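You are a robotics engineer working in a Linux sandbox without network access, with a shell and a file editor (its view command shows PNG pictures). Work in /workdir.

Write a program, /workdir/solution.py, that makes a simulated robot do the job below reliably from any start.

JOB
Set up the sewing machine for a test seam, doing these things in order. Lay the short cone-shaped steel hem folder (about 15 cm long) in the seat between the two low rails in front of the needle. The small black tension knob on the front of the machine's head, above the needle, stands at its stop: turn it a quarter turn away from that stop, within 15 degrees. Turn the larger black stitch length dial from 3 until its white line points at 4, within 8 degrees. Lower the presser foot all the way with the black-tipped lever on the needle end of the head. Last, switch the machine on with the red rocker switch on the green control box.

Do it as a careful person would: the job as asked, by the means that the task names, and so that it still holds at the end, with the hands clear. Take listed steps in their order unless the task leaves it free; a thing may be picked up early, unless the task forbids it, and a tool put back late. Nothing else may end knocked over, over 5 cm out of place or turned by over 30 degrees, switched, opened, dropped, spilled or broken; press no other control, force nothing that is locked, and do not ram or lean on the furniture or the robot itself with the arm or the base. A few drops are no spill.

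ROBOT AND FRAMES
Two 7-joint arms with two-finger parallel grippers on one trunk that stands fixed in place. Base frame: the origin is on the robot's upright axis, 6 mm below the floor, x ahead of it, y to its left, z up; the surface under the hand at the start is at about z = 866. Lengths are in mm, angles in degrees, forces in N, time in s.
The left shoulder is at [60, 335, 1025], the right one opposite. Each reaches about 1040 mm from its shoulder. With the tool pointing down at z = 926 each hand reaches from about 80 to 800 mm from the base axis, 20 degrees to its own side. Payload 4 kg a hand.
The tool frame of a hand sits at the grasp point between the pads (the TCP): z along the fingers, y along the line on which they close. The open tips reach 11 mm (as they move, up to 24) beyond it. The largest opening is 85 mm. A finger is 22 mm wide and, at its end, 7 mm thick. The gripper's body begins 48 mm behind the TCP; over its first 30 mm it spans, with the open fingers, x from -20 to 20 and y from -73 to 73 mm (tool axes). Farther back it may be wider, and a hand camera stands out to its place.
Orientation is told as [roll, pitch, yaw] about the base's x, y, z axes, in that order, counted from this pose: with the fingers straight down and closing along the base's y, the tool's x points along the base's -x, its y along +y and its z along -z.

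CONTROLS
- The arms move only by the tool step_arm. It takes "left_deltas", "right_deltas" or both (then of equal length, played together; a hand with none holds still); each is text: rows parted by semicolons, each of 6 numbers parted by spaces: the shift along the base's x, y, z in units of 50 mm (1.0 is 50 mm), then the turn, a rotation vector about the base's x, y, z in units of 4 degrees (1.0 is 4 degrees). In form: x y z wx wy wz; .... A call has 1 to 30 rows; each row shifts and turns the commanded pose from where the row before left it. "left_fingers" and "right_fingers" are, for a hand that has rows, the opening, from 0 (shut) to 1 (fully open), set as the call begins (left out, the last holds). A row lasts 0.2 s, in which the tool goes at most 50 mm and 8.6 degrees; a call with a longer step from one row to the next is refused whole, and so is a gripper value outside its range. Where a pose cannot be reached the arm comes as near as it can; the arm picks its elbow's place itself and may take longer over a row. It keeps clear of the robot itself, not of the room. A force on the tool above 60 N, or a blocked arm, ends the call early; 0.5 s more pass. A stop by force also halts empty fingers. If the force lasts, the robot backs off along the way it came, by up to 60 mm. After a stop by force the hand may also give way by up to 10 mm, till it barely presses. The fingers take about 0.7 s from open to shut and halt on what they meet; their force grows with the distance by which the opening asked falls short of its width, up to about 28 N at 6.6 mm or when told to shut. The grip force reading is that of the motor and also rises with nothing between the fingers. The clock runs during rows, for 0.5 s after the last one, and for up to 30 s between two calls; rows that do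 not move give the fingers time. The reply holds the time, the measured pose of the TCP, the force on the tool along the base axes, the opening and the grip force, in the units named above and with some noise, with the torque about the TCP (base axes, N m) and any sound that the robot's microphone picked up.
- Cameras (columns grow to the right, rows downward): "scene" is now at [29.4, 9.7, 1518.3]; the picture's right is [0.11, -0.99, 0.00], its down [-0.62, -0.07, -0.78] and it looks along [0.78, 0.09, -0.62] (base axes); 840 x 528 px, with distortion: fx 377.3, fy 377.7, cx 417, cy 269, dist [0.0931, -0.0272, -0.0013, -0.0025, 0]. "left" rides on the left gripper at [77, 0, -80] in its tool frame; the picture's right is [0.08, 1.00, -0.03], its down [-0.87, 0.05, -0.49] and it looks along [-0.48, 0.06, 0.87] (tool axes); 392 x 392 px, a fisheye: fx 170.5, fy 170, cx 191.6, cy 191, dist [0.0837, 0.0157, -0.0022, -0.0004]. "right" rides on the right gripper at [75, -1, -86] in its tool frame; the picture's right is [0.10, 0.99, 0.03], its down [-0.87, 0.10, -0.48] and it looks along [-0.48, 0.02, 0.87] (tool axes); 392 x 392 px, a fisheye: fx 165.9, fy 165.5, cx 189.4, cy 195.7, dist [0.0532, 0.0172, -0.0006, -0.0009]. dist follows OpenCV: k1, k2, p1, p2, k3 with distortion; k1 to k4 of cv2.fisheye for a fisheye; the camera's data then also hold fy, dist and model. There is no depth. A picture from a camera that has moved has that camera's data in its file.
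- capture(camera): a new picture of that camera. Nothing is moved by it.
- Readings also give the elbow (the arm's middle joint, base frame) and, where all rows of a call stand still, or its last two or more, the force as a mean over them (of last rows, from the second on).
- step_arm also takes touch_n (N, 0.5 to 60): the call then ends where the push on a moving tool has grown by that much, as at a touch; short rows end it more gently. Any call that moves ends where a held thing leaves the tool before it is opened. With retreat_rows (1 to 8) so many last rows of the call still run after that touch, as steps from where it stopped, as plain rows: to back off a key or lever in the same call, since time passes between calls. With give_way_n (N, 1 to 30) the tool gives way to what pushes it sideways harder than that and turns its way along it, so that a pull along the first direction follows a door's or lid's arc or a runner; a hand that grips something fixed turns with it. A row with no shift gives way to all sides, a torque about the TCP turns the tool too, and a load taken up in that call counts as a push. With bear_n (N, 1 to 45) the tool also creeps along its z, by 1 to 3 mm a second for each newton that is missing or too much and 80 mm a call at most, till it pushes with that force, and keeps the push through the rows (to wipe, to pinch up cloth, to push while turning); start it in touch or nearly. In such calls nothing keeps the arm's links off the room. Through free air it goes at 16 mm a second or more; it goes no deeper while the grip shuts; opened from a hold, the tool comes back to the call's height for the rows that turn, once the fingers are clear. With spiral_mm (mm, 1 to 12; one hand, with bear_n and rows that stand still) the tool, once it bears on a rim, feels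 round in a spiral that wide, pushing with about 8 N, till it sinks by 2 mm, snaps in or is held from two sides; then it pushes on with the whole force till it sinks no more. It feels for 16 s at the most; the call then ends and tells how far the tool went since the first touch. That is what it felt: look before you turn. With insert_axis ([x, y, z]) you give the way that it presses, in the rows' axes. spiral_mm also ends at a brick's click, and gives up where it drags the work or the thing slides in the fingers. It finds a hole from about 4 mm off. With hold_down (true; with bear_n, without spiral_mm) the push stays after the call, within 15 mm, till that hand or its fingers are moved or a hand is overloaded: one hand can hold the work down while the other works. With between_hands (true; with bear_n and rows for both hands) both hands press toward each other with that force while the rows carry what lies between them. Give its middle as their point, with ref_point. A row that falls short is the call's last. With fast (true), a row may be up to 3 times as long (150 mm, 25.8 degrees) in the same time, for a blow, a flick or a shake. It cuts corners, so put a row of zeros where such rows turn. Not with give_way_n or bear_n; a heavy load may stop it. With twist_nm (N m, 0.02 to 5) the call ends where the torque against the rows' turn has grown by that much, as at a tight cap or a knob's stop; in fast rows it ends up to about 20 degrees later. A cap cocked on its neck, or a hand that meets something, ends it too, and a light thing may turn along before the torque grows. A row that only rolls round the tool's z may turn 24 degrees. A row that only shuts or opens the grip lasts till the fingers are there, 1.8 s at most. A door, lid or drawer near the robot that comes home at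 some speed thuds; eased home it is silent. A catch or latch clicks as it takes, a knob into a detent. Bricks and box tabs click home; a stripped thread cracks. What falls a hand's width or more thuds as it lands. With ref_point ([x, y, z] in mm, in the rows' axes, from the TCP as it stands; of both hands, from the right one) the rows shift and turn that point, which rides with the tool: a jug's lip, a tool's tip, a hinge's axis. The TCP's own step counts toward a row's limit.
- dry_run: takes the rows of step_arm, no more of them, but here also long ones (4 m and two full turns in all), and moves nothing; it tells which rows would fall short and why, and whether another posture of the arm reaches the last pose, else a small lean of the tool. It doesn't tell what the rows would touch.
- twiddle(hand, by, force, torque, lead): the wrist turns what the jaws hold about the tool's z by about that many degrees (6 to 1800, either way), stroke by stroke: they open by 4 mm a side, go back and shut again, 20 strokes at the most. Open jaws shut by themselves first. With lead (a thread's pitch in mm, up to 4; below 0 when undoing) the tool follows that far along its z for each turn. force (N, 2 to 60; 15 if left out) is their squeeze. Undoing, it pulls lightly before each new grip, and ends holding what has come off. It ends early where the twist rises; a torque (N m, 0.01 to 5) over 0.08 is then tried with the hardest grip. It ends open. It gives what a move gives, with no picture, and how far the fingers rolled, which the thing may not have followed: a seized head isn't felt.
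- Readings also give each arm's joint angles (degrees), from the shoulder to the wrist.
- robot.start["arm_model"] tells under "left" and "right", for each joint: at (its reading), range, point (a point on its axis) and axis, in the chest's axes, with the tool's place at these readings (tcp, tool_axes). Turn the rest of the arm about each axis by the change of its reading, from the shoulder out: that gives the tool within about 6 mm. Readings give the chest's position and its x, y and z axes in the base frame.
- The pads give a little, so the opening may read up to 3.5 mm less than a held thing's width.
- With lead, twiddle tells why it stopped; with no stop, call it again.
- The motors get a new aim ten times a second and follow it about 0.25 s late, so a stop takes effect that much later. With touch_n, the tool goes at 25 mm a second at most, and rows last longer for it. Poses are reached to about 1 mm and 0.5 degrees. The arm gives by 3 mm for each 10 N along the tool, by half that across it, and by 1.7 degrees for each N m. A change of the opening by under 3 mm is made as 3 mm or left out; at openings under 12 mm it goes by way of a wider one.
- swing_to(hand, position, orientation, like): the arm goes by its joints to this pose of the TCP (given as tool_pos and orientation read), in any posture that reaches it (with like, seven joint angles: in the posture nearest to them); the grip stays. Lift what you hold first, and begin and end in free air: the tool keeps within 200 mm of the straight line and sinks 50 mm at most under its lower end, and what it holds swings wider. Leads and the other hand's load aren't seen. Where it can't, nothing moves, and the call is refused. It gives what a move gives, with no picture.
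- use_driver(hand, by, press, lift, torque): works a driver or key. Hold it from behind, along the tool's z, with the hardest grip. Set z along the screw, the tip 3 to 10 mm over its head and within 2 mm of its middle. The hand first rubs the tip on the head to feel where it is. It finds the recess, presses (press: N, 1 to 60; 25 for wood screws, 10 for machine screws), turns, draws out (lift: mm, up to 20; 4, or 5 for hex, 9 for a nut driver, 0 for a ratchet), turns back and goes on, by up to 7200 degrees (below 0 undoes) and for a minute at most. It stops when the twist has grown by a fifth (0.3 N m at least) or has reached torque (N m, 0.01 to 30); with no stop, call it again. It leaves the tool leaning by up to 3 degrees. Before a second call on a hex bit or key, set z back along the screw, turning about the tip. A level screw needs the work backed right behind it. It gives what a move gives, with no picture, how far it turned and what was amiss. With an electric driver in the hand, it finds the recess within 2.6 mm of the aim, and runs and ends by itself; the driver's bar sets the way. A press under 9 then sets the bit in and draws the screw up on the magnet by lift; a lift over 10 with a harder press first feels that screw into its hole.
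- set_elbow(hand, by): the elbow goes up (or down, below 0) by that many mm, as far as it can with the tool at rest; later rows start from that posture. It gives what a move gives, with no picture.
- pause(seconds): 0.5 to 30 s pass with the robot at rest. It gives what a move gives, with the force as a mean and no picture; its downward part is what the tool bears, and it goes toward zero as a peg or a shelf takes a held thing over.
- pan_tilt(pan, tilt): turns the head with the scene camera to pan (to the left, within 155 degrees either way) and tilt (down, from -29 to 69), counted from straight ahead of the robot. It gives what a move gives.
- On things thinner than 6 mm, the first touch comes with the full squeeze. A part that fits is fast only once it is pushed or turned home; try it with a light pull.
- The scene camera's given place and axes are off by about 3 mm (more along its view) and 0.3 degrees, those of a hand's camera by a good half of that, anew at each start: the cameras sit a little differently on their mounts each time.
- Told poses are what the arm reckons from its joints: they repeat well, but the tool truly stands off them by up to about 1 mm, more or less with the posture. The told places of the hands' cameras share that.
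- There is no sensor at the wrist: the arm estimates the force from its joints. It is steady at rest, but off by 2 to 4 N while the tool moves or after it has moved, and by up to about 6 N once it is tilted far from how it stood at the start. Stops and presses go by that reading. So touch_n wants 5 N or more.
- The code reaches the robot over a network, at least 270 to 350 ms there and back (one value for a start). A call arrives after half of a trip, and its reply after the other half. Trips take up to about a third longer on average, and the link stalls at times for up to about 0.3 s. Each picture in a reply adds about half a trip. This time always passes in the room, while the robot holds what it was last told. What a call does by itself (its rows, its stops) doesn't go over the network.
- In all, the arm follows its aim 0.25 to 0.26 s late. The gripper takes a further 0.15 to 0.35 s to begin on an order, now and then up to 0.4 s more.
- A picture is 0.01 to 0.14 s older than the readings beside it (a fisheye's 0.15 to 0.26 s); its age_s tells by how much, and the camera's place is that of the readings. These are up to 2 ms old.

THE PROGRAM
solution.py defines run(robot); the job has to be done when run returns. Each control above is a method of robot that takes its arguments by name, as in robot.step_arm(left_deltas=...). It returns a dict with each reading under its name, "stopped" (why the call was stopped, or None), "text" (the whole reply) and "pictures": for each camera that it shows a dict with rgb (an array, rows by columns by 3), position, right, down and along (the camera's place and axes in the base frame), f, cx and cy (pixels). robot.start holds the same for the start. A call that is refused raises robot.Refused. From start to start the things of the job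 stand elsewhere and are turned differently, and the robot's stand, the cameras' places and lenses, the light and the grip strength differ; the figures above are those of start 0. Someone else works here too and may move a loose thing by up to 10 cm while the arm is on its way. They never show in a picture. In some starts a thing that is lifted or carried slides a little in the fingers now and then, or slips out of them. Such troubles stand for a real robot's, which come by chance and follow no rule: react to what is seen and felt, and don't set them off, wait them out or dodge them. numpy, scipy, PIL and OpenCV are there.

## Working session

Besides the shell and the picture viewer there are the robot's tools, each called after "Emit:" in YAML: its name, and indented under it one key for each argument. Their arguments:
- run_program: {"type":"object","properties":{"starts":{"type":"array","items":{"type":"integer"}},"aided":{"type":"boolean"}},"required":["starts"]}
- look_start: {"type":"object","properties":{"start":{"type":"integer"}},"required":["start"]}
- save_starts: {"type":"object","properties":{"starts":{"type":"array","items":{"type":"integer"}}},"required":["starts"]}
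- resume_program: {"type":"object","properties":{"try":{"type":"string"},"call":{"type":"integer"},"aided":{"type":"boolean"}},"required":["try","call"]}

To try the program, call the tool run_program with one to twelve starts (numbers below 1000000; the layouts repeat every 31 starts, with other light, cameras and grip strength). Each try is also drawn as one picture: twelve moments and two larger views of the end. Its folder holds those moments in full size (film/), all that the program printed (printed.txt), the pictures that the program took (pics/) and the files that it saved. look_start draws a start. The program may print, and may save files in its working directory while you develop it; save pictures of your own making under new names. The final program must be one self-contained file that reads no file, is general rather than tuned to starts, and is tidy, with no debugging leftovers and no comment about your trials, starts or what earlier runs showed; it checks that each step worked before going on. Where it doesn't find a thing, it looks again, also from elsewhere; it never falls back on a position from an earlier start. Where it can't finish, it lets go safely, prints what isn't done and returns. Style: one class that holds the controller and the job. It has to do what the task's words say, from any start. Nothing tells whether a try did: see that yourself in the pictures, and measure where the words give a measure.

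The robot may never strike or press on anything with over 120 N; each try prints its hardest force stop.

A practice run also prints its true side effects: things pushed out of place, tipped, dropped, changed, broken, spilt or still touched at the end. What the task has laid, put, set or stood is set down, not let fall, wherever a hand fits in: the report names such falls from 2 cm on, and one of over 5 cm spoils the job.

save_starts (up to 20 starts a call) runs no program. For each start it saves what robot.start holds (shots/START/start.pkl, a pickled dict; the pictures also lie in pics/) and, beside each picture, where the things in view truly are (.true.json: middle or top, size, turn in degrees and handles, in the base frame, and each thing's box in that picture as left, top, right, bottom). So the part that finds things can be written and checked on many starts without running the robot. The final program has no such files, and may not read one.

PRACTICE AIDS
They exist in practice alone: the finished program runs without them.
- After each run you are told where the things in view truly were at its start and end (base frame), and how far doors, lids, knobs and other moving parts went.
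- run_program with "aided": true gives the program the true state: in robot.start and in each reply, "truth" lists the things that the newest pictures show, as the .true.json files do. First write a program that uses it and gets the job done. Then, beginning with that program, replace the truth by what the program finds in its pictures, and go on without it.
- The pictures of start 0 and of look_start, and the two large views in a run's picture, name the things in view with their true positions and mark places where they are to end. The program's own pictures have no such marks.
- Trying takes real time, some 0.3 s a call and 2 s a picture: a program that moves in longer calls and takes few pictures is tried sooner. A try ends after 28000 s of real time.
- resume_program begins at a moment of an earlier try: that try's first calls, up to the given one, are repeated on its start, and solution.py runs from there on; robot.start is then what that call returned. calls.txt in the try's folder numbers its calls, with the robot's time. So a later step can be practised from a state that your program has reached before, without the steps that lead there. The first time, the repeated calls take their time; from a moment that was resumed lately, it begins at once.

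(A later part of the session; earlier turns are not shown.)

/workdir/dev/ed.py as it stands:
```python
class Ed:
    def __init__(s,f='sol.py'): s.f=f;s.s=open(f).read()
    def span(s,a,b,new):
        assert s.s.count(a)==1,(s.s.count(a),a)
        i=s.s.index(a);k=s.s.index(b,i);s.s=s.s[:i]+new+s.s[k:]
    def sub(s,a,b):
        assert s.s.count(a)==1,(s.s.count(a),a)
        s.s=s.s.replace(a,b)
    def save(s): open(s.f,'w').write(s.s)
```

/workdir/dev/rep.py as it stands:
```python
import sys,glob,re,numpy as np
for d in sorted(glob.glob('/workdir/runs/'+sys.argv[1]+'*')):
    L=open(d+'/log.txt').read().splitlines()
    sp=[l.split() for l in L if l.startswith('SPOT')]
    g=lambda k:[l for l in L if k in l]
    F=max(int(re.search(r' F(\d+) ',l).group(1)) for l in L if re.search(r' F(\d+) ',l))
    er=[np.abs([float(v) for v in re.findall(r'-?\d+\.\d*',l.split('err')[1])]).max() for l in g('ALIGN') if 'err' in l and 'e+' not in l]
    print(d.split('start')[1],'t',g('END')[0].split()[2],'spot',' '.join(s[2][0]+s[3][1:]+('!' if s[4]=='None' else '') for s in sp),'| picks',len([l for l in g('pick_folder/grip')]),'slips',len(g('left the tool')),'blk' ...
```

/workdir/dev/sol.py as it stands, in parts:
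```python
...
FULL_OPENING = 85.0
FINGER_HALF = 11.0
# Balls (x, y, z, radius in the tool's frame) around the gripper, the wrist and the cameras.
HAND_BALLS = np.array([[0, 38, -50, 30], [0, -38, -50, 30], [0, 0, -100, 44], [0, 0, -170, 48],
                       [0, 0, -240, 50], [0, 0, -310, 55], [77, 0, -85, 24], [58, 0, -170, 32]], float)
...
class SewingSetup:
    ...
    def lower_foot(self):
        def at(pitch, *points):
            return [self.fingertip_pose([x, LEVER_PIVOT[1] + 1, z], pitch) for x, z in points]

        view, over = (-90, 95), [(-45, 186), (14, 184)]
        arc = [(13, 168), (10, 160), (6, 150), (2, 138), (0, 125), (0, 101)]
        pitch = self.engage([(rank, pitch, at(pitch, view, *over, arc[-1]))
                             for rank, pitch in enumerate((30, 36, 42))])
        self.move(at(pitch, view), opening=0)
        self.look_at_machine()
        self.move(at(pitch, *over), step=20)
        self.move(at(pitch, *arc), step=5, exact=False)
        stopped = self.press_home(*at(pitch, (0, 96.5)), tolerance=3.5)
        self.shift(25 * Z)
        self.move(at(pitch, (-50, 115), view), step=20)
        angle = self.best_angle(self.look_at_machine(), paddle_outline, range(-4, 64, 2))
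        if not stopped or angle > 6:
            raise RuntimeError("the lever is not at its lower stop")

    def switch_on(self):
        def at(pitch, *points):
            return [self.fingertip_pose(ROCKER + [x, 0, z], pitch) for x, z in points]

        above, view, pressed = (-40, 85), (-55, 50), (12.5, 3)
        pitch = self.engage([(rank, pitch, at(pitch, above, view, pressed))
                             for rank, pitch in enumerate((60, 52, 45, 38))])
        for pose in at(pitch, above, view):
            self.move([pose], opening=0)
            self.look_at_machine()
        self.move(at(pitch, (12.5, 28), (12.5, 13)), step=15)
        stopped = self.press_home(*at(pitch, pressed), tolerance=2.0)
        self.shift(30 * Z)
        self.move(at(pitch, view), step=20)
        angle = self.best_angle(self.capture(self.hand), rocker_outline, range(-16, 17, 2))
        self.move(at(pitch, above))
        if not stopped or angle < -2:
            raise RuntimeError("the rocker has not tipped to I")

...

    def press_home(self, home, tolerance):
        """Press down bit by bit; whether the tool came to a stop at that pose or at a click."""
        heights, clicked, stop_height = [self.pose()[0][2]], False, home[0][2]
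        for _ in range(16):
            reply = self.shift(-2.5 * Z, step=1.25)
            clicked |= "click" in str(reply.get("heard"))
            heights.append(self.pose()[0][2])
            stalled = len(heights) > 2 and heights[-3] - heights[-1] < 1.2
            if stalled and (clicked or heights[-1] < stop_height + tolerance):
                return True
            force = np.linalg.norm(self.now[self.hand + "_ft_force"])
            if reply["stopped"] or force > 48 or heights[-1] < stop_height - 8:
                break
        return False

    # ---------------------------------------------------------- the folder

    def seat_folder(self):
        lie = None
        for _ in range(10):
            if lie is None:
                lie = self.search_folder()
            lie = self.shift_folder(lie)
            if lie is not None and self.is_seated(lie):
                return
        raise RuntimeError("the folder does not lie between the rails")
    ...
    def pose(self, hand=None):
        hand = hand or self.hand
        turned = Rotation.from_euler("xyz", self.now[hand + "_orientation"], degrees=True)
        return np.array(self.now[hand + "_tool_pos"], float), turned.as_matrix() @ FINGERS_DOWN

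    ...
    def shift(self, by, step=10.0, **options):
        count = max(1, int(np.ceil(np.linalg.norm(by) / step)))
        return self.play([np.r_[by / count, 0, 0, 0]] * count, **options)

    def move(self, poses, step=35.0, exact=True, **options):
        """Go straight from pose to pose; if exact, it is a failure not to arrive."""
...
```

```bash
cd /workdir && python dev/rep.py 014; grep -E 'check_folder|switch_on|SPOT' runs/014_start44/log.txt | sed -E 's/ q \[.*\] ez[0-9]+//' | cut -c1-140 | grep -v press_home
```

```text
44 t 330.8 spot s.95 r.94 r.95 r.96 r.95 r.94 l.94 l.96 r.95 | picks 3 slips 1 blk 0 dry 0 ref 0 F 33 noalign 5 err 9>1.7 dial ['41.6', '78.2'] ang ['1', '6'] ez 347
SPOT 4 scene 0.95 [-272. -154.    9.] true [-269.9 -150.3   11.6] 0 3.7s
SPOT 5 right 0.94 [-268. -150.   13.] true [-269.9 -150.3   11.6] 0 0.8s
SPOT 6 right 0.95 [-268. -150.   13.] true [-269.9 -150.3   11.6] 0 0.8s
SPOT 7 right 0.96 [-270. -152.   11.] true [-273.9 -153.2   10.6] 0 0.8s
SPOT 8 right 0.95 [-270. -152.   11.] true [-273.9 -153.2   10.6] 0 0.9s
SPOT 9 right 0.94 [-200.    2.    1.] true [-203.7    0.5   -0.4] 0 1.0s
SPOT 10 left 0.94 [-204.    0.    0.] true [-203.7    0.6   -0.4] 0 1.0s
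SPOT 11 left 0.96 [-43.    9.6   1. ] true [-44.2   7.5  -1.4] 0 1.0s
  t271 l check_folder/table_views/engage/engage/withdraw/move [-165.4   76.2  274.9] F3 w 0.0  
  t280 l check_folder/table_views/engage/engage/park/swing [-372.7  704.9  357.4] F1 w 0.0  
  t287 r check_folder/table_views/engage/engage/swing [-200.9   -0.1  236.1] F1 w 59.3  
PLAN check_folder/table_views (([ 498.2, -205.1, 1053.3]), ([[ 0.9, 0. , 0.5], [ 0. , -1. , 0. ], [ 0.5, 0. , -0.9]]))
  t289 r check_folder/table_views/move [-139.8   -0.4  190.6] F3 w 85.2  
SPOT 20 right 0.95 [-43.    9.6   0. ] true [-44.6   7.6  -1.4] 0 1.0s
  t292 r switch_on/engage/engage/withdraw/move [-201.     0.1  236. ] F2 w 85.2  
  t299 r switch_on/engage/engage/swing [-201.  -371.5  235.9] F2 w 85.2  
PLAN switch_on 60
  t301 r switch_on/move [ -86.8 -371.2  155.5] F1 w 0.0  
  t303 r switch_on/move [-103.8 -371.6  119.6] F2 w 0.0  
  t306 r switch_on/move [ -34.9 -371.3   84.2] F1 w 0.0  
  t326 r switch_on/shift [ -35.2 -371.4   79.8] F3 w 0.0  
  t327 r switch_on/move [-102.5 -370.9  120.6] F1 w 0.0  
  t329 r switch_on/move [ -87.5 -371.5  154.9] F2 w 0.0  
```

View /workdir/runs/014_start44/film.png

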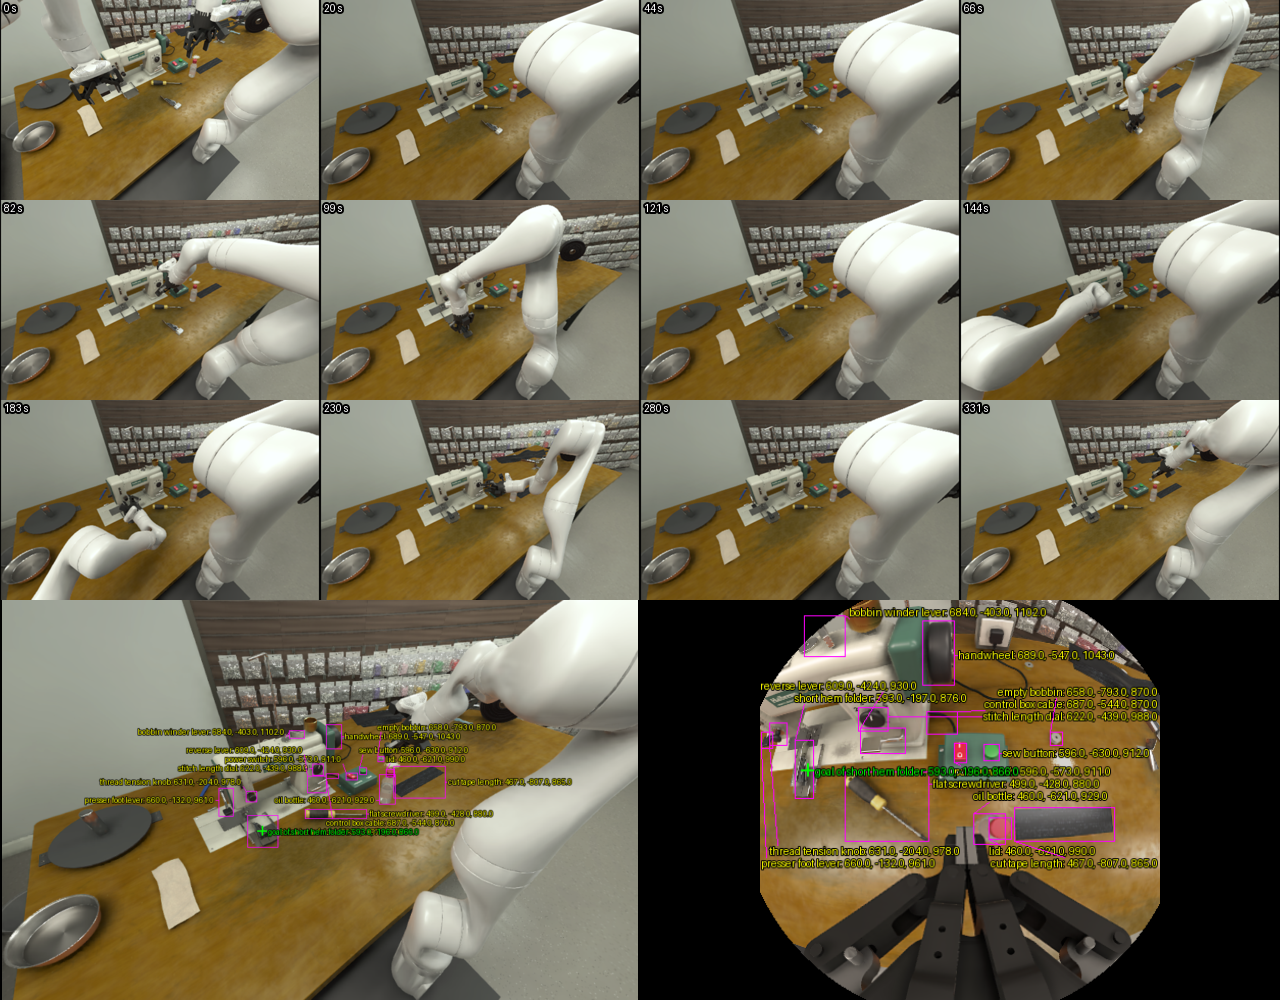

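```bash
cd /workdir && grep -E 'press_home|lower_foot/move' runs/014_start44/log.txt | sed -E 's/ q \[.*\] ez[0-9]+//' | cut -c1-140; for d in runs/011*; do echo $d $(grep -c 'switch_on/press_home' $d/log.txt) $(grep 'switch_on/press_home' $d/log.txt | grep -oE ' F[0-9]+' | tr -d '\n') '|' $(grep 'lower_foot/press_home' $d/log.txt | grep -oE ' F[0-9]+' | tr -d '\n'); done
```

```text
  t249 l lower_foot/move [-105.9   77.4  117.4] F4 w 0.0  
  t252 l lower_foot/move [ -1.3  76.4 205.2] F4 w 0.0  
  t257 l lower_foot/move [-15.6  77.1 124. ] F4 w 0.0  
  t259 l lower_foot/press_home/shift [-15.2  77.  121.9] F5 w 0.0  
  t260 l lower_foot/press_home/shift [-15.5  77.5 119.1] F4 w 0.0  
  t261 l lower_foot/press_home/shift [-15.2  77.2 116.7] F5 w 0.0  
  t262 l lower_foot/press_home/shift [-15.5  77.1 115. ] F5 w 0.0  
  t264 l lower_foot/press_home/shift [-15.6  77.1 114.9] F8 w 0.0  
  t265 l lower_foot/press_home/shift [-15.7  77.1 114.8] F10 w 0.0  
  t268 l lower_foot/move [-106.    76.3  117.9] F3 w 0.0  
  t308 r switch_on/press_home/shift [ -34.8 -371.4   81.2] F2 w 0.0  
  t309 r switch_on/press_home/shift [ -34.6 -371.6   80. ] F2 w 0.0  
  t310 r switch_on/press_home/shift [ -34.5 -371.7   80. ] F4 w 0.0  
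  t311 r switch_on/press_home/shift [ -34.5 -371.6   80. ] F9 w 0.0  
  t313 r switch_on/press_home/shift [ -34.5 -371.6   79.9] F11 w 0.0  
  t314 r switch_on/press_home/shift [ -34.6 -371.6   79.9] F14 w 0.0  
  t315 r switch_on/press_home/shift [ -34.7 -371.6   79.8] F19 w 0.0  
  t316 r switch_on/press_home/shift [ -34.7 -371.6   79.8] F21 w 0.0  
  t318 r switch_on/press_home/shift [ -34.7 -371.6   79.7] F24 w 0.0  
  t319 r switch_on/press_home/shift [ -34.7 -371.5   79.6] F29 w 0.0  
  t320 r switch_on/press_home/shift [ -34.7 -371.5   79.6] F31 w 0.0  
  t322 r switch_on/press_home/shift [ -33.6 -371.4   74.3] F26 w 0.0  EXTRA {'heard': 'click'}
  t323 r switch_on/press_home/shift [ -33.6 -371.3   74.4] F30 w 0.0  
  t324 r switch_on/press_home/shift [ -33.7 -371.3   74.4] F33 w 0.0  
runs/011_start33 5 F4 F5 F4 F5 F6 | F5 F6 F5 F5 F8 F9
runs/011_start34 8 F3 F2 F2 F4 F5 F2 F5 F7 | F5 F3 F3 F4 F7 F9
runs/011_start35 10 F2 F3 F8 F10 F13 F17 F19 F15 F17 F20 | F5 F5 F5 F6 F9 F12
runs/011_start39 6 F3 F2 F4 F2 F4 F7 | F5 F5 F5 F6 F7 F9
runs/011_start41 7 F3 F4 F4 F5 F8 F12 F14 | F3 F4 F2 F1 F4
runs/011_start43 13 F5 F5 F7 F9 F11 F14 F16 F19 F21 F23 F18 F20 F22 | F2 F2 F2 F3 F6 F10
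runs/011_start45 8 F2 F3 F6 F10 F12 F10 F12 F14 | F4 F5 F5 F5 F7 F10
runs/011_start46 7 F2 F6 F7 F8 F7 F11 F13 | F5 F6 F6 F6 F8 F10
```

```bash
cd /workdir/dev && cat > t.py <<'E'
from ed import Ed
e=Ed()
e.span("    def press_home(self","    # ---------------------------------------------------------- the folder\n\n    def seat",'''    def press_home(self, home, tolerance):
        """Press down bit by bit and rise again; whether the tool stalled at home or after a click."""
        heights, home_height = [self.pose()[0][2]], home[0][2]
        clicked = is_home = False
        while len(heights) < 28 and not is_home:
            reply = self.shift(-PRESS_STEP * Z, step=PRESS_STEP / 2)
            clicked |= "click" in str(reply.get("heard"))
            heights.append(self.pose()[0][2])
            stalled = len(heights) > 2 and heights[-3] - heights[-1] < 1.2
            is_home = stalled and (clicked or heights[-1] < home_height + tolerance)
            force = np.linalg.norm(reply[self.hand + "_ft_force"])
            if reply["stopped"] or force > 52 or heights[-1] < home_height - 8:
                break
        self.shift((PRESS_STEP * len(heights) + 10) * Z)
        return is_home

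''')
e.sub("""        self.shift(25 * Z)
        self.move(at(pitch, (-50, 115), view), step=20)""","""        self.move(at(pitch, (-50, 115), view), step=20)""")
e.sub("""        self.shift(30 * Z)
""","")
e.sub("""FINGER_HALF = 11.0
""","""FINGER_HALF = 11.0
PRESS_STEP = 2.5
""")
e.s=e.s.replace("stopped = self.press_home","is_home = self.press_home").replace("if not stopped or angle","if not is_home or angle")
e.save()
E
python t.py && cd .. && cat dev/sol.py dev/hook.py > solution.py; for d in runs/011* runs/013* runs/014*; do echo $d $(grep 'lower_foot/move' $d/log.txt | sed -n 3p | grep -oE '\[[^]]*\]' | head -1) $(grep 'lower_foot/press_home' $d/log.txt | tail -1 | grep -oE '\[[^]]*\]' | head -1) $(grep 'PLAN lower_foot' $d/log.txt | cut -d' ' -f3)  $(grep 'switch_on/move' $d/log.txt | sed -n 3p | grep -oE '\[[^]]*\]' | head -1) $(grep 'switch_on/press_home' $d/log.txt | tail -1 | grep -oE '\[[^]]*\]' | head -1) $(grep 'PLAN switch_on' $d/log.txt | cut -d' ' -f3) $(grep -c click $d/log.txt); done
```

```text
runs/011_start33 [-14.8 76.9 122.5] [-15. 76.4 113.4] 30 [ -34.9 -371.1 80.7] [ -34.4 -371.2 72.5] 60 1
runs/011_start34 [-14.8 77.4 121.3] [-14.7 76.8 113.3] 30 [ -34.3 -371.6 81. ] [ -34.5 -371.6 72. ] 60 1
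runs/011_start35 [-13.1 76.9 124. ] [-13.7 76.5 115.1] 36 [ -35.9 -371.6 83.2] [ -33.6 -371. 73.7] 60 1
runs/011_start39 [-14.7 77.6 122.5] [-14.8 77.2 115.1] 30 [ -34.2 -371.5 83.3] [ -34.6 -371.3 73.1] 60 1
runs/011_start41 [-15.7 76.9 122.2] [-16.4 77.5 115.3] 30 [ -34.4 -371.9 83.5] [ -35.5 -372.5 74.4] 60 1
runs/011_start43 [-14.3 76.5 121. ] [-14.4 76.6 113.1] 30 [ -34.9 -370.9 81.3] [ -33.6 -370.9 71. ] 60 1
runs/011_start45 [-16.9 77.3 124.1] [-16.8 78. 115.1] 30 [ -35.1 -371.4 83.7] [ -34.9 -371.2 74.5] 60 1
runs/011_start46 [-15.6 77.2 122.6] [-15.9 77.4 114.5] 30 [ -34.8 -369.9 82.8] [ -34.9 -369.7 73.8] 60 1
runs/013_start63 [-14.8 76.9 122.3] [-15. 76.6 113.6] 30 0
runs/013_start75 [-15.5 76.8 122.6] [-15.4 77.1 114.3] 30 0
runs/013_start79 [-11.3 76.9 126.5] [-11.5 77.4 117.2] 42 0
runs/013_start84 [-15.4 76.1 122.3] [-15.6 77. 114.4] 30 0
runs/013_start87 [-14.3 76.7 121.5] [-15.1 77. 113. ] 30 0
runs/013_start90 [-13.9 76.1 122.2] [-14.5 76.7 113.5] 30 0
runs/014_start44 [-15.6 77.1 124. ] [-15.7 77.1 114.8] 30 [ -34.9 -371.3 84.2] [ -33.7 -371.3 74.4] 60 1
```

```bash
cd /workdir/dev && cat > t.py <<'E'
from ed import Ed
e=Ed()
e.sub("(0, 96.5)), tolerance=3.5)","(0, 93.5)), tolerance=4.5)")
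e.save()
E
python t.py && cd .. && cat dev/sol.py dev/hook.py > solution.py
```

```text
(no output)
```

Emit:
run_program:
  starts: [109,111,112,113,114,116,120,122]
  aided: true

```text
start 109: the program ran to its end; ended at 262 s after 123 calls; force stops 0; side effects: none; picture: runs/015_start109/film.png
truly, at the start (base frame, mm): short hem folder middle [390.0, -72.0, 937.0], turned 79.0 degrees; folder seat top [726.0, 80.0, 929.0], turned -94.0 degrees; thread tension knob middle [765.0, 69.0, 1048.0], turned to 0.0 degrees (shut 0.0, open 180.0); stitch length dial middle [736.0, -182.0, 1059.0], turned to 40.0 degrees (shut 0.0, open 120.0); presser foot lever middle [806.0, 142.0, 1084.0], turned to 60.0 degrees (shut 0.0, open 60.0); power switch middle [697.0, -324.0, 976.0], turned to -12.0 degrees (shut -12.0, open 12.0); flat screwdriver middle [528.0, -280.0, 943.0], turned -38.0 degrees; reverse lever middle [724.0, -165.0, 997.0], turned to -0.0 degrees (shut 0.0, open 22.0); lid middle [637.0, -474.0, 1061.0], turned 147.0 degrees
truly, at the end (base frame, mm): short hem folder middle [725.0, 78.0, 938.0], turned 176.0 degrees; folder seat top [726.0, 80.0, 929.0], turned -94.0 degrees; thread tension knob middle [765.0, 69.0, 1048.0], turned to 88.0 degrees (shut 0.0, open 180.0); stitch length dial middle [736.0, -182.0, 1059.0], turned to 79.9 degrees (shut 0.0, open 120.0); presser foot lever middle [802.0, 143.0, 1030.0], turned to -0.0 degrees (shut 0.0, open 60.0); power switch middle [698.0, -324.0, 976.0], turned to 12.0 degrees (shut -12.0, open 12.0); lid middle [637.0, -474.0, 1061.0], turned 147.0 degrees; flat screwdriver middle [528.0, -280.0, 943.0], turned -38.0 degrees; sew button middle [693.0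, -384.0, 977.0], slid to -0.0 (shut 0.0, open 5.0); oil bottle middle [637.0, -474.0, 996.0], turned 147.0 degrees; handwheel middle [799.0, -303.0, 1118.0], turned to 0.0 degrees (shut 0.0, open 360.0); reverse lever middle [724.0, -165.0, 997.0], turned to -0.0 degrees (shut 0.0, open 22.0); bobbin winder lever middle [806.0, -149.0, 1182.0], turned to 36.0 degrees (shut 36.0, open -14.0); cut tape length middle [540.0, -564.0, 927.0], its own corners [[582.0, -431.0, 927.0], [517.0, -426.0, 927.0], [498.0, -697.0, 927.0], [563.0, -701.0, 927.0]], 100% lying open; control box cable middle [797.0, -300.0, 933.0]; empty bobbin middle [772.0, -453.0, 933.0], turned -129.0 degrees
truly, parts that move: thread tension knob turns from 0 (shut) to 180 (open) degrees: 0 at the start, 0 to 88 on the way, 88 at the end; stitch length dial turns from 0 (shut) to 120 (open) degrees: 40 at the start, 40 to 79.9 on the way, 79.9 at the end; presser foot lever turns from 0 (shut) to 60 (open) degrees: 60 at the start, -0 to 60 on the way, -0 at the end; power switch turns from -12 (shut) to 12 (open) degrees: -12 at the start, -12 to 12 on the way, 12 at the end; reverse lever turns from 0 (shut) to 22 (open) degrees: -0 at the start, -0 to -0 on the way, -0 at the end; bobbin winder lever turns from 36 (shut) to -14 (open) degrees: 36 at the start, 36 to 36 on the way, 36 at the end; presser foot slides from 0 (shut) to 15 (open) mm: 12.5 at the start, -0 to 12.5 on the way, -0 at the end; bobbin slide plate slides from 0 (shut) to 85 (open) mm: 0 at the start, 0 to 0 on the way, 0 at the end

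start 111: the program ran to its end; ended at 264 s after 125 calls; force stops 0; side effects: none; picture: runs/015_start111/film.png
truly, at the start (base frame, mm): short hem folder middle [487.0, 89.0, 860.0], turned -92.0 degrees; folder seat top [829.0, 104.0, 853.0], turned -96.0 degrees; thread tension knob middle [865.0, 93.0, 965.0], turned to 0.0 degrees (shut 0.0, open 180.0); stitch length dial middle [832.0, -141.0, 975.0], turned to 40.0 degrees (shut 0.0, open 120.0); presser foot lever middle [906.0, 161.0, 998.0], turned to 59.3 degrees (shut 0.0, open 60.0); power switch middle [791.0, -271.0, 897.0], turned to -12.0 degrees (shut -12.0, open 12.0); flat screwdriver middle [558.0, -174.0, 866.0], turned -72.0 degrees
truly, at the end (base frame, mm): short hem folder middle [825.0, 104.0, 862.0], turned 173.0 degrees; folder seat top [829.0, 104.0, 853.0], turned -96.0 degrees; thread tension knob middle [865.0, 93.0, 965.0], turned to 89.1 degrees (shut 0.0, open 180.0); stitch length dial middle [832.0, -141.0, 975.0], turned to 81.1 degrees (shut 0.0, open 120.0); presser foot lever middle [902.0, 161.0, 948.0], turned to -0.0 degrees (shut 0.0, open 60.0); power switch middle [792.0, -272.0, 897.0], turned to 12.0 degrees (shut -12.0, open 12.0); flat screwdriver middle [558.0, -174.0, 866.0], turned -72.0 degrees; sew button middle [786.0, -328.0, 898.0], slid to -0.0 (shut 0.0, open 5.0); handwheel middle [887.0, -255.0, 1030.0], turned to 0.0 degrees (shut 0.0, open 360.0); reverse lever middle [821.0, -124.0, 917.0], turned to -0.0 degrees (shut 0.0, open 22.0); cut tape length middle [638.0, -491.0, 852.0], its own corners [[682.0, -368.0, 852.0], [621.0, -362.0, 852.0], [595.0, -614.0, 852.0], [656.0, -620.0, 852.0]], 100% lying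 open; bobbin winder lever middle [898.0, -111.0, 1089.0], turned to 36.0 degrees (shut 36.0, open -14.0); control box cable middle [886.0, -252.0, 857.0]; empty bobbin middle [879.0, -434.0, 857.0], turned -132.0 degrees
truly, parts that move: thread tension knob turns from 0 (shut) to 180 (open) degrees: 0 at the start, 0 to 89.1 on the way, 89.1 at the end; stitch length dial turns from 0 (shut) to 120 (open) degrees: 40 at the start, 40 to 81.1 on the way, 81.1 at the end; presser foot lever turns from 0 (shut) to 60 (open) degrees: 59.3 at the start, -0 to 59.3 on the way, -0 at the end; power switch turns from -12 (shut) to 12 (open) degrees: -12 at the start, -12 to 12 on the way, 12 at the end; bobbin winder lever turns from 36 (shut) to -14 (open) degrees: 36 at the start, 36 to 36 on the way, 36 at the end; reverse lever turns from 0 (shut) to 22 (open) degrees: -0 at the start, -0 to -0 on the way, -0 at the end; presser foot slides from 0 (shut) to 14 (open) mm: 11.5 at the start, -0 to 11.5 on the way, -0 at the end; bobbin slide plate slides from 0 (shut) to 80 (open) mm: 0 at the start, 0 to 0 on the way, 0 at the end

start 112: the program ran to its end; ended at 286 s after 138 calls; force stops 0; side effects: none; picture: runs/015_start112/film.png
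truly, at the start (base frame, mm): short hem folder middle [428.0, -41.0, 913.0], turned 144.0 degrees; folder seat top [617.0, 16.0, 905.0], turned -91.0 degrees; thread tension knob middle [656.0, 7.0, 1023.0], turned to 0.0 degrees (shut 0.0, open 180.0); stitch length dial middle [640.0, -240.0, 1033.0], turned to 40.0 degrees (shut 0.0, open 120.0); presser foot lever middle [692.0, 81.0, 1057.0], turned to 59.0 degrees (shut 0.0, open 60.0); power switch middle [608.0, -381.0, 951.0], turned to -12.0 degrees (shut -12.0, open 12.0); flat screwdriver middle [538.0, -235.0, 919.0], turned -126.0 degrees; reverse lever middle [627.0, -224.0, 972.0], turned to -0.0 degrees (shut 0.0, open 22.0); bobbin winder lever middle [707.0, -204.0, 1153.0], turned to 36.0 degrees (shut 36.0, open -14.0); canvas test swatch middle [561.0, 293.0, 905.0], its own corners [[457.0, 329.0, 904.0], [459.0, 259.0, 904.0], [664.0, 260.0, 905.0], [662.0, 330.0, 904.0]], 100% lying open; lid middle [726.0, 262.0, 1035.0], turned 105.0 degrees; handwheel middle [708.0, -355.0, 1091.0], turned to 0.0 degrees (shut 0.0, open 360.0); sew button middle [608.0, -440.0, 953.0], slid to -0.0 (shut 0.0, open 5.0)
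truly, at the end (base frame, mm): short hem folder middle [617.0, 16.0, 915.0], turned 179.0 degrees; folder seat top [617.0, 16.0, 905.0], turned -91.0 degrees; thread tension knob middle [656.0, 7.0, 1023.0], turned to 88.5 degrees (shut 0.0, open 180.0); stitch length dial middle [640.0, -240.0, 1033.0], turned to 81.2 degrees (shut 0.0, open 120.0); presser foot lever middle [688.0, 81.0, 1005.0], turned to -0.0 degrees (shut 0.0, open 60.0); power switch middle [609.0, -381.0, 951.0], turned to 12.0 degrees (shut -12.0, open 12.0); sew button middle [608.0, -440.0, 953.0], slid to -0.0 (shut 0.0, open 5.0); handwheel middle [708.0, -355.0, 1091.0], turned to 0.0 degrees (shut 0.0, open 360.0); reverse lever middle [627.0, -224.0, 972.0], turned to -0.0 degrees (shut 0.0, open 22.0); flat screwdriver middle [538.0, -235.0, 919.0], turned -126.0 degrees; bobbin winder lever middle [707.0, -204.0, 1153.0], turned to 36.0 degrees (shut 36.0, open -14.0); cut tape length middle [467.0, -623.0, 904.0], its own corners [[502.0, -491.0, 904.0], [438.0, -490.0, 904.0], [433.0, -755.0, 904.0], [497.0, -756.0, 904.0]], 100% lying open; control box cable middle [706.0, -353.0, 909.0]; empty bobbin middle [722.0, -562.0, 909.0], turned -147.0 degrees; steel parts dish middle [586.0, 436.0, 925.0], turned -138.0 degrees
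truly, parts that move: thread tension knob turns from 0 (shut) to 180 (open) degrees: 0 at the start, 0 to 88.5 on the way, 88.5 at the end; stitch length dial turns from 0 (shut) to 120 (open) degrees: 40 at the start, 40 to 81.2 on the way, 81.2 at the end; presser foot lever turns from 0 (shut) to 60 (open) degrees: 59 at the start, -0 to 59 on the way, -0 at the end; power switch turns from -12 (shut) to 12 (open) degrees: -12 at the start, -12 to 12 on the way, 12 at the end; reverse lever turns from 0 (shut) to 22 (open) degrees: -0 at the start, -0 to -0 on the way, -0 at the end; bobbin winder lever turns from 36 (shut) to -14 (open) degrees: 36 at the start, 36 to 36 on the way, 36 at the end; handwheel turns from 0 (shut) to 360 (open) degrees: 0 at the start, 0 to 0 on the way, 0 at the end; sew button slides from 0 (shut) to 5 (open) mm: -0 at the start, -0 to -0 on the way, -0 at the end

start 113: the program ran to its end; ended at 303 s after 136 calls; force stops 0; side effects: none; picture: runs/015_start113/film.png
truly, at the start (base frame, mm): short hem folder middle [552.0, -37.0, 865.0], turned 13.0 degrees; folder seat top [831.0, -25.0, 857.0], turned -94.0 degrees; thread tension knob middle [868.0, -36.0, 970.0], turned to 0.0 degrees (shut 0.0, open 180.0); stitch length dial middle [840.0, -272.0, 980.0], turned to 40.0 degrees (shut 0.0, open 120.0); presser foot lever middle [907.0, 34.0, 1003.0], turned to 59.2 degrees (shut 0.0, open 60.0); power switch middle [802.0, -405.0, 901.0], turned to -12.0 degrees (shut -12.0, open 12.0); flat screwdriver middle [606.0, -245.0, 870.0], turned -101.0 degrees
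truly, at the end (base frame, mm): short hem folder middle [830.0, -24.0, 866.0], turned 176.0 degrees; folder seat top [831.0, -25.0, 857.0], turned -94.0 degrees; thread tension knob middle [868.0, -36.0, 970.0], turned to 89.1 degrees (shut 0.0, open 180.0); stitch length dial middle [840.0, -272.0, 980.0], turned to 80.1 degrees (shut 0.0, open 120.0); presser foot lever middle [904.0, 34.0, 953.0], turned to -0.0 degrees (shut 0.0, open 60.0); power switch middle [803.0, -405.0, 901.0], turned to 12.0 degrees (shut -12.0, open 12.0); flat screwdriver middle [606.0, -245.0, 870.0], turned -101.0 degrees; sew button middle [798.0, -462.0, 902.0], slid to -0.0 (shut 0.0, open 5.0); handwheel middle [898.0, -386.0, 1036.0], turned to 0.0 degrees (shut 0.0, open 360.0); reverse lever middle [828.0, -256.0, 922.0], turned to -0.0 degrees (shut 0.0, open 22.0); cut tape length middle [653.0, -630.0, 856.0], its own corners [[694.0, -505.0, 856.0], [632.0, -500.0, 856.0], [613.0, -755.0, 856.0], [674.0, -760.0, 856.0]], 100% lying open; bobbin winder lever middle [906.0, -241.0, 1095.0], turned to 36.0 degrees (shut 36.0, open -14.0); control box cable middle [897.0, -383.0, 861.0]; empty bobbin middle [873.0, -544.0, 861.0], turned -95.0 degrees
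truly, parts that move: thread tension knob turns from 0 (shut) to 180 (open) degrees: 0 at the start, 0 to 89.1 on the way, 89.1 at the end; stitch length dial turns from 0 (shut) to 120 (open) degrees: 40 at the start, 40 to 80.1 on the way, 80.1 at the end; presser foot lever turns from 0 (shut) to 60 (open) degrees: 59.2 at the start, -0 to 59.2 on the way, -0 at the end; power switch turns from -12 (shut) to 12 (open) degrees: -12 at the start, -12 to 12 on the way, 12 at the end; reverse lever turns from 0 (shut) to 22 (open) degrees: -0 at the start, -0 to -0 on the way, -0 at the end; bobbin winder lever turns from 36 (shut) to -14 (open) degrees: 36 at the start, 36 to 36 on the way, 36 at the end; presser foot slides from 0 (shut) to 14 (open) mm: 11.6 at the start, -0 to 11.6 on the way, -0 at the end; bobbin slide plate slides from 0 (shut) to 81 (open) mm: 0 at the start, 0 to 0 on the way, 0 at the end

start 114: the program ran to its end; ended at 261 s after 128 calls; force stops 0; side effects: none; picture: runs/015_start114/film.png
truly, at the start (base frame, mm): short hem folder middle [399.0, 142.0, 866.0], turned -75.0 degrees; folder seat top [750.0, 191.0, 858.0], turned -86.0 degrees; thread tension knob middle [788.0, 186.0, 971.0], turned to 0.0 degrees (shut 0.0, open 180.0); stitch length dial middle [794.0, -50.0, 980.0], turned to 40.0 degrees (shut 0.0, open 120.0); presser foot lever middle [817.0, 260.0, 1004.0], turned to 60.0 degrees (shut 0.0, open 60.0); power switch middle [776.0, -187.0, 903.0], turned to -12.0 degrees (shut -12.0, open 12.0); flat screwdriver middle [672.0, -75.0, 872.0], turned -75.0 degrees; lid middle [678.0, -290.0, 983.0], turned -90.0 degrees; oil bottle middle [677.0, -292.0, 922.0], turned -90.0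 degrees; canvas test swatch middle [673.0, 450.0, 858.0], its own corners [[571.0, 477.0, 857.0], [579.0, 410.0, 857.0], [774.0, 428.0, 858.0], [766.0, 494.0, 857.0]], 100% lying open
truly, at the end (base frame, mm): short hem folder middle [752.0, 192.0, 867.0], turned -176.0 degrees; folder seat top [750.0, 191.0, 858.0], turned -86.0 degrees; thread tension knob middle [788.0, 186.0, 971.0], turned to 88.9 degrees (shut 0.0, open 180.0); stitch length dial middle [794.0, -50.0, 980.0], turned to 79.7 degrees (shut 0.0, open 120.0); presser foot lever middle [813.0, 260.0, 954.0], turned to -0.0 degrees (shut 0.0, open 60.0); power switch middle [777.0, -187.0, 903.0], turned to 12.0 degrees (shut -12.0, open 12.0); lid middle [678.0, -290.0, 983.0], turned -90.0 degrees; oil bottle middle [677.0, -292.0, 922.0], turned -90.0 degrees; sew button middle [780.0, -243.0, 904.0], slid to -0.0 (shut 0.0, open 5.0); handwheel middle [868.0, -154.0, 1036.0], turned to 0.0 degrees (shut 0.0, open 360.0); flat screwdriver middle [672.0, -75.0, 872.0], turned -75.0 degrees; reverse lever middle [781.0, -36.0, 923.0], turned to -0.0 degrees (shut 0.0, open 22.0); bobbin winder lever middle [854.0, -10.0, 1095.0], turned to 36.0 degrees (shut 36.0, open -14.0); empty bobbin middle [780.0, -329.0, 862.0], turned -119.0 degrees; cut tape length middle [662.0, -430.0, 857.0], its own corners [[684.0, -301.0, 857.0], [623.0, -305.0, 857.0], [640.0, -559.0, 857.0], [702.0, -554.0, 857.0]], 100% lying open; control box cable middle [866.0, -152.0, 862.0]
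truly, parts that move: thread tension knob turns from 0 (shut) to 180 (open) degrees: 0 at the start, 0 to 88.9 on the way, 88.9 at the end; stitch length dial turns from 0 (shut) to 120 (open) degrees: 40 at the start, 39.3 to 79.7 on the way, 79.7 at the end; presser foot lever turns from 0 (shut) to 60 (open) degrees: 60 at the start, -0 to 60 on the way, -0 at the end; power switch turns from -12 (shut) to 12 (open) degrees: -12 at the start, -12 to 12 on the way, 12 at the end; bobbin winder lever turns from 36 (shut) to -14 (open) degrees: 36 at the start, 36 to 36 on the way, 36 at the end; reverse lever turns from 0 (shut) to 22 (open) degrees: -0 at the start, -0 to -0 on the way, -0 at the end; presser foot slides from 0 (shut) to 14 (open) mm: 11.7 at the start, -0 to 11.7 on the way, -0 at the end; bobbin slide plate slides from 0 (shut) to 80 (open) mm: 0 at the start, 0 to 0 on the way, 0 at the end

start 116: the program ran to its end; ended at 272 s after 121 calls; force stops 0; side effects: none; picture: runs/015_start116/film.png
truly, at the start (base frame, mm): short hem folder middle [506.0, 102.0, 914.0], turned -33.0 degrees; folder seat top [734.0, 178.0, 906.0], turned -86.0 degrees; thread tension knob middle [773.0, 173.0, 1024.0], turned to 0.0 degrees (shut 0.0, open 180.0); stitch length dial middle [780.0, -74.0, 1034.0], turned to 40.0 degrees (shut 0.0, open 120.0); presser foot lever middle [803.0, 250.0, 1058.0], turned to 59.0 degrees (shut 0.0, open 60.0); power switch middle [762.0, -216.0, 953.0], turned to -12.0 degrees (shut -12.0, open 12.0); flat screwdriver middle [522.0, -101.0, 920.0], turned -131.0 degrees
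truly, at the end (base frame, mm): short hem folder middle [735.0, 178.0, 916.0], turned -175.0 degrees; folder seat top [734.0, 178.0, 906.0], turned -86.0 degrees; thread tension knob middle [773.0, 173.0, 1024.0], turned to 89.1 degrees (shut 0.0, open 180.0); stitch length dial middle [780.0, -74.0, 1034.0], turned to 80.6 degrees (shut 0.0, open 120.0); presser foot lever middle [799.0, 250.0, 1006.0], turned to -0.0 degrees (shut 0.0, open 60.0); power switch middle [763.0, -216.0, 953.0], turned to 12.0 degrees (shut -12.0, open 12.0); lid middle [689.0, -395.0, 1036.0], turned -124.0 degrees; sew button middle [767.0, -275.0, 954.0], slid to -0.0 (shut 0.0, open 5.0); oil bottle middle [689.0, -395.0, 972.0], turned -124.0 degrees; handwheel middle [858.0, -182.0, 1092.0], turned to 0.0 degrees (shut 0.0, open 360.0); flat screwdriver middle [522.0, -101.0, 920.0], turned -131.0 degrees; reverse lever middle [766.0, -59.0, 974.0], turned to -0.0 degrees (shut 0.0, open 22.0); bobbin winder lever middle [843.0, -32.0, 1154.0], turned to 36.0 degrees (shut 36.0, open -14.0); empty bobbin middle [798.0, -376.0, 910.0], turned -100.0 degrees; cut tape length middle [644.0, -470.0, 905.0], its own corners [[666.0, -336.0, 905.0], [602.0, -340.0, 905.0], [621.0, -605.0, 905.0], [685.0, -600.0, 905.0]], 100% lying open; control box cable middle [856.0, -180.0, 910.0]
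truly, parts that move: thread tension knob turns from 0 (shut) to 180 (open) degrees: 0 at the start, 0 to 89.1 on the way, 89.1 at the end; stitch length dial turns from 0 (shut) to 120 (open) degrees: 40 at the start, 40 to 80.6 on the way, 80.6 at the end; presser foot lever turns from 0 (shut) to 60 (open) degrees: 59 at the start, -0 to 59 on the way, -0 at the end; power switch turns from -12 (shut) to 12 (open) degrees: -12 at the start, -12 to 12 on the way, 12 at the end; bobbin winder lever turns from 36 (shut) to -14 (open) degrees: 36 at the start, 36 to 36 on the way, 36 at the end; reverse lever turns from 0 (shut) to 22 (open) degrees: -0 at the start, -0 to -0 on the way, -0 at the end; presser foot slides from 0 (shut) to 14 (open) mm: 12 at the start, -0 to 12 on the way, -0 at the end; bobbin slide plate slides from 0 (shut) to 84 (open) mm: 0 at the start, 0 to 0 on the way, 0 at the end

start 120: the program ran to its end; ended at 264 s after 124 calls; force stops 0; side effects: none; picture: runs/015_start120/film.png
truly, at the start (base frame, mm): short hem folder middle [367.0, -50.0, 915.0], turned 35.0 degrees; folder seat top [747.0, 35.0, 907.0], turned -87.0 degrees; thread tension knob middle [787.0, 28.0, 1026.0], turned to 0.0 degrees (shut 0.0, open 180.0); stitch length dial middle [788.0, -223.0, 1036.0], turned to 40.0 degrees (shut 0.0, open 120.0); presser foot lever middle [819.0, 106.0, 1061.0], turned to 60.0 degrees (shut 0.0, open 60.0); power switch middle [766.0, -367.0, 954.0], turned to -12.0 degrees (shut -12.0, open 12.0); lid middle [556.0, 190.0, 1038.0], turned 74.0 degrees; oil bottle middle [556.0, 190.0, 974.0], turned 74.0 degrees; flat screwdriver middle [588.0, -350.0, 921.0], turned -82.0 degrees
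truly, at the end (base frame, mm): short hem folder middle [748.0, 34.0, 916.0], turned -177.0 degrees; folder seat top [747.0, 35.0, 907.0], turned -87.0 degrees; thread tension knob middle [787.0, 28.0, 1026.0], turned to 88.8 degrees (shut 0.0, open 180.0); stitch length dial middle [788.0, -223.0, 1036.0], turned to 80.1 degrees (shut 0.0, open 120.0); presser foot lever middle [815.0, 106.0, 1008.0], turned to -0.0 degrees (shut 0.0, open 60.0); power switch middle [767.0, -367.0, 954.0], turned to 12.0 degrees (shut -12.0, open 12.0); flat screwdriver middle [588.0, -350.0, 921.0], turned -82.0 degrees; sew button middle [769.0, -427.0, 955.0], slid to -0.0 (shut 0.0, open 5.0); handwheel middle [864.0, -334.0, 1095.0], turned to 0.0 degrees (shut 0.0, open 360.0); reverse lever middle [774.0, -207.0, 975.0], turned to -0.0 degrees (shut 0.0, open 22.0); bobbin winder lever middle [853.0, -181.0, 1158.0], turned to 36.0 degrees (shut 36.0, open -14.0); cut tape length middle [640.0, -622.0, 905.0], its own corners [[666.0, -486.0, 905.0], [601.0, -489.0, 905.0], [614.0, -758.0, 905.0], [679.0, -755.0, 905.0]], 100% lying open; control box cable middle [863.0, -332.0, 911.0]; empty bobbin middle [861.0, -584.0, 911.0], turned -28.0 degrees
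truly, parts that move: thread tension knob turns from 0 (shut) to 180 (open) degrees: 0 at the start, 0 to 88.8 on the way, 88.8 at the end; stitch length dial turns from 0 (shut) to 120 (open) degrees: 40 at the start, 40 to 80.1 on the way, 80.1 at the end; presser foot lever turns from 0 (shut) to 60 (open) degrees: 60 at the start, -0 to 60 on the way, -0 at the end; power switch turns from -12 (shut) to 12 (open) degrees: -12 at the start, -12 to 12 on the way, 12 at the end; bobbin winder lever turns from 36 (shut) to -14 (open) degrees: 36 at the start, 36 to 36 on the way, 36 at the end; reverse lever turns from 0 (shut) to 22 (open) degrees: -0 at the start, -0 to -0 on the way, -0 at the end; presser foot slides from 0 (shut) to 15 (open) mm: 12.4 at the start, -0 to 12.4 on the way, -0 at the end; bobbin slide plate slides from 0 (shut) to 85 (open) mm: 0 at the start, 0 to 0 on the way, 0 at the end

start 122: the program ran to its end; ended at 312 s after 141 calls; force stops 0; side effects: none; picture: runs/015_start122/film.png
truly, at the start (base frame, mm): short hem folder middle [638.0, -146.0, 849.0], turned 128.0 degrees; folder seat top [894.0, 36.0, 841.0], turned -87.0 degrees; thread tension knob middle [931.0, 31.0, 952.0], turned to 0.0 degrees (shut 0.0, open 180.0); stitch length dial middle [932.0, -203.0, 962.0], turned to 40.0 degrees (shut 0.0, open 120.0); presser foot lever middle [961.0, 103.0, 985.0], turned to 59.3 degrees (shut 0.0, open 60.0); power switch middle [912.0, -337.0, 885.0], turned to -12.0 degrees (shut -12.0, open 12.0)
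truly, at the end (base frame, mm): short hem folder middle [896.0, 38.0, 850.0], turned -176.0 degrees; folder seat top [894.0, 36.0, 841.0], turned -87.0 degrees; thread tension knob middle [931.0, 31.0, 952.0], turned to 89.6 degrees (shut 0.0, open 180.0); stitch length dial middle [932.0, -203.0, 962.0], turned to 79.9 degrees (shut 0.0, open 120.0); presser foot lever middle [957.0, 103.0, 935.0], turned to -0.0 degrees (shut 0.0, open 60.0); power switch middle [913.0, -337.0, 885.0], turned to 12.0 degrees (shut -12.0, open 12.0); lid middle [828.0, -527.0, 964.0], turned -148.0 degrees; oil bottle middle [826.0, -527.0, 904.0], turned -148.0 degrees; sew button middle [915.0, -393.0, 886.0], slid to -0.0 (shut 0.0, open 5.0); flat screwdriver middle [846.0, -177.0, 854.0], turned -38.0 degrees; cut tape length middle [795.0, -575.0, 840.0], its own corners [[819.0, -448.0, 840.0], [758.0, -451.0, 840.0], [771.0, -702.0, 840.0], [831.0, -699.0, 840.0]], 100% lying open; reverse lever middle [919.0, -189.0, 905.0], turned to -0.0 degrees (shut 0.0, open 22.0); handwheel middle [1004.0, -307.0, 1017.0], turned to 0.0 degrees (shut 0.0, open 360.0); bobbin winder lever middle [993.0, -165.0, 1075.0], turned to 36.0 degrees (shut 36.0, open -14.0); control box cable middle [1002.0, -305.0, 845.0]
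truly, parts that move: thread tension knob turns from 0 (shut) to 180 (open) degrees: 0 at the start, 0 to 89.6 on the way, 89.6 at the end; stitch length dial turns from 0 (shut) to 120 (open) degrees: 40 at the start, 40 to 79.9 on the way, 79.9 at the end; presser foot lever turns from 0 (shut) to 60 (open) degrees: 59.3 at the start, -0 to 59.3 on the way, -0 at the end; power switch turns from -12 (shut) to 12 (open) degrees: -12 at the start, -12 to 12 on the way, 12 at the end; reverse lever turns from 0 (shut) to 22 (open) degrees: -0 at the start, -0 to -0 on the way, -0 at the end; bobbin winder lever turns from 36 (shut) to -14 (open) degrees: 36 at the start, 36 to 36 on the way, 36 at the end; presser foot slides from 0 (shut) to 14 (open) mm: 11.4 at the start, -0 to 11.4 on the way, -0 at the end; bobbin slide plate slides from 0 (shut) to 79 (open) mm: 0 at the start, 0 to 0 on the way, 0 at the end
```

```bash
cd /workdir && python dev/rep.py 015; grep -h REFUSED runs/013*/log.txt runs/015*/log.txt | cut -c1-260; grep -E 'SPOT|PLAN shift' runs/013_start87/log.txt | cut -c1-150; for s in 112 114; do grep -E 'PLAN (set_dial|turn_knob)' runs/015_start$s/log.txt | cut -c1-110; done
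```

```text
109 t 261.9 spot s.94 l.89 l.89 l.93 l.95 l.96 l.98 | picks 2 slips 0 blk 0 dry 0 ref 0 F 10 noalign 3 err 4>2.6 dial ['40.2', '79.9'] ang ['1', '7'] ez 325
111 t 264.2 spot s.96 l.96 l.95 l.91 l.95 l.96 l.96 | picks 2 slips 0 blk 0 dry 0 ref 0 F 15 noalign 3 err 3>2.2 dial ['39.7', '81.7'] ang ['1', '6'] ez 330
112 t 285.5 spot s.92 l.91 l.94 l.95 l.93 l.95 l.99 l.00 | picks 3 slips 1 blk 0 dry 0 ref 0 F 12 noalign 2 err 5>3.8 dial ['39.8', '81.8'] ang ['1', '7'] ez 321
113 t 302.7 spot s.90 l.94 l.90 l.95 l.95 l.92 l.94 l.00 r.99 | picks 3 slips 0 blk 0 dry 0 ref 0 F 13 noalign 5 err 8>2.7 dial ['40.1', '79.6'] ang ['0', '9'] ez 335
114 t 261.2 spot s.95 l.94 l.93 l.94 l.95 l.97 l.97 | picks 2 slips 0 blk 0 dry 0 ref 0 F 23 noalign 3 err 6>2.6 dial ['41.2', '80.6'] ang ['1', '8'] ez 362
116 t 271.9 spot s.90 l.90 l.95 l.94 l.99 l.98 | picks 2 slips 0 blk 0 dry 0 ref 0 F 10 noalign 2 err 8>3.6 dial ['40.3', '81.9'] ang ['1', '7'] ez 346
120 t 264.3 spot s.94 l.94 l.94 l.94 l.96 l.00 r.99 | picks 2 slips 0 blk 0 dry 0 ref 0 F 9 noalign 3 err 4>1.7 dial ['40.3', '81.2'] ang ['0', '7'] ez 371
122 t 311.4 spot s.94 r.91 r.96 r.90 r.94 l.93 l.00 l.00 | picks 3 slips 0 blk 0 dry 0 ref 0 F 15 noalign 4 err 5>2.5 dial ['40.4', '81.1'] ang ['1', '6'] ez 316
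  REFUSED swing_to turn_knob/face_control/engage/engage/swing it found no way there; nothing moved
  REFUSED swing_to lower_foot/engage/engage/swing it found no way there; nothing moved
SPOT 4 scene 0.94 [-264.  -88.   81.] true None None 3.5s
PLAN shift_folder ('tool z', [0.0, 0.0, -1.0], 'x', [1.0, 0.0, 0.0], 'goal', array([-273.3,    0. ,    0. ])) 0.1s
SPOT 5 left 0.94 [-268.  -84.   87.] true None None 0.8s
SPOT 6 left 0.91 [-268.  -82.   87.] true None None 0.8s
SPOT 7 left 0.93 [-342. -108.   88.] true None None 0.8s
PLAN shift_folder ('tool z', [0.0, 0.0, -1.0], 'x', [1.0, 0.0, 0.0], 'goal', array([-273.3,    0. ,    0. ])) 0.2s
SPOT 8 left 0.94 [-340. -108.   85.] true None None 0.8s
SPOT 9 left 0.92 [-273.3    0.     1. ] true None None 0.8s
PLAN shift_folder ('tool z', [0.57, 0.0, -0.82], 'x', [0.8, 0.0, 0.6], 'goal', array([-45. ,   7.6,   0. ])) 0.0s
SPOT 10 left 0.96 [-273.3    0.     1. ] true None None 0.8s
SPOT 11 left 0.98 [-43.    5.6  -2. ] true None None 0.8s
PLAN turn_knob/face_control (([[ 0., 0., 1.], [ 0., -1., 0.], [ 1., 0., 0.]]), [(([ 585.9, 7.4, 1023.1]), ([[-
PLAN set_dial/face_control (([[ 0., 0., 1.], [ 0., -1., 0.], [ 1., 0., 0.]]), [(([ 581. , -238.8, 1032. ]), ([
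PLAN turn_knob/face_control (([[ 0., 0., 1.], [ 0., -1., 0.], [ 1., 0., 0.]]), [(([719.4, 181.1, 972. ]), ([[ 
PLAN set_dial/face_control (([[ 0., 0., 1.], [ 0., -1., 0.], [ 1., 0., 0.]]), [(([735.6, -54.3, 979.9]), ([[ 0
```

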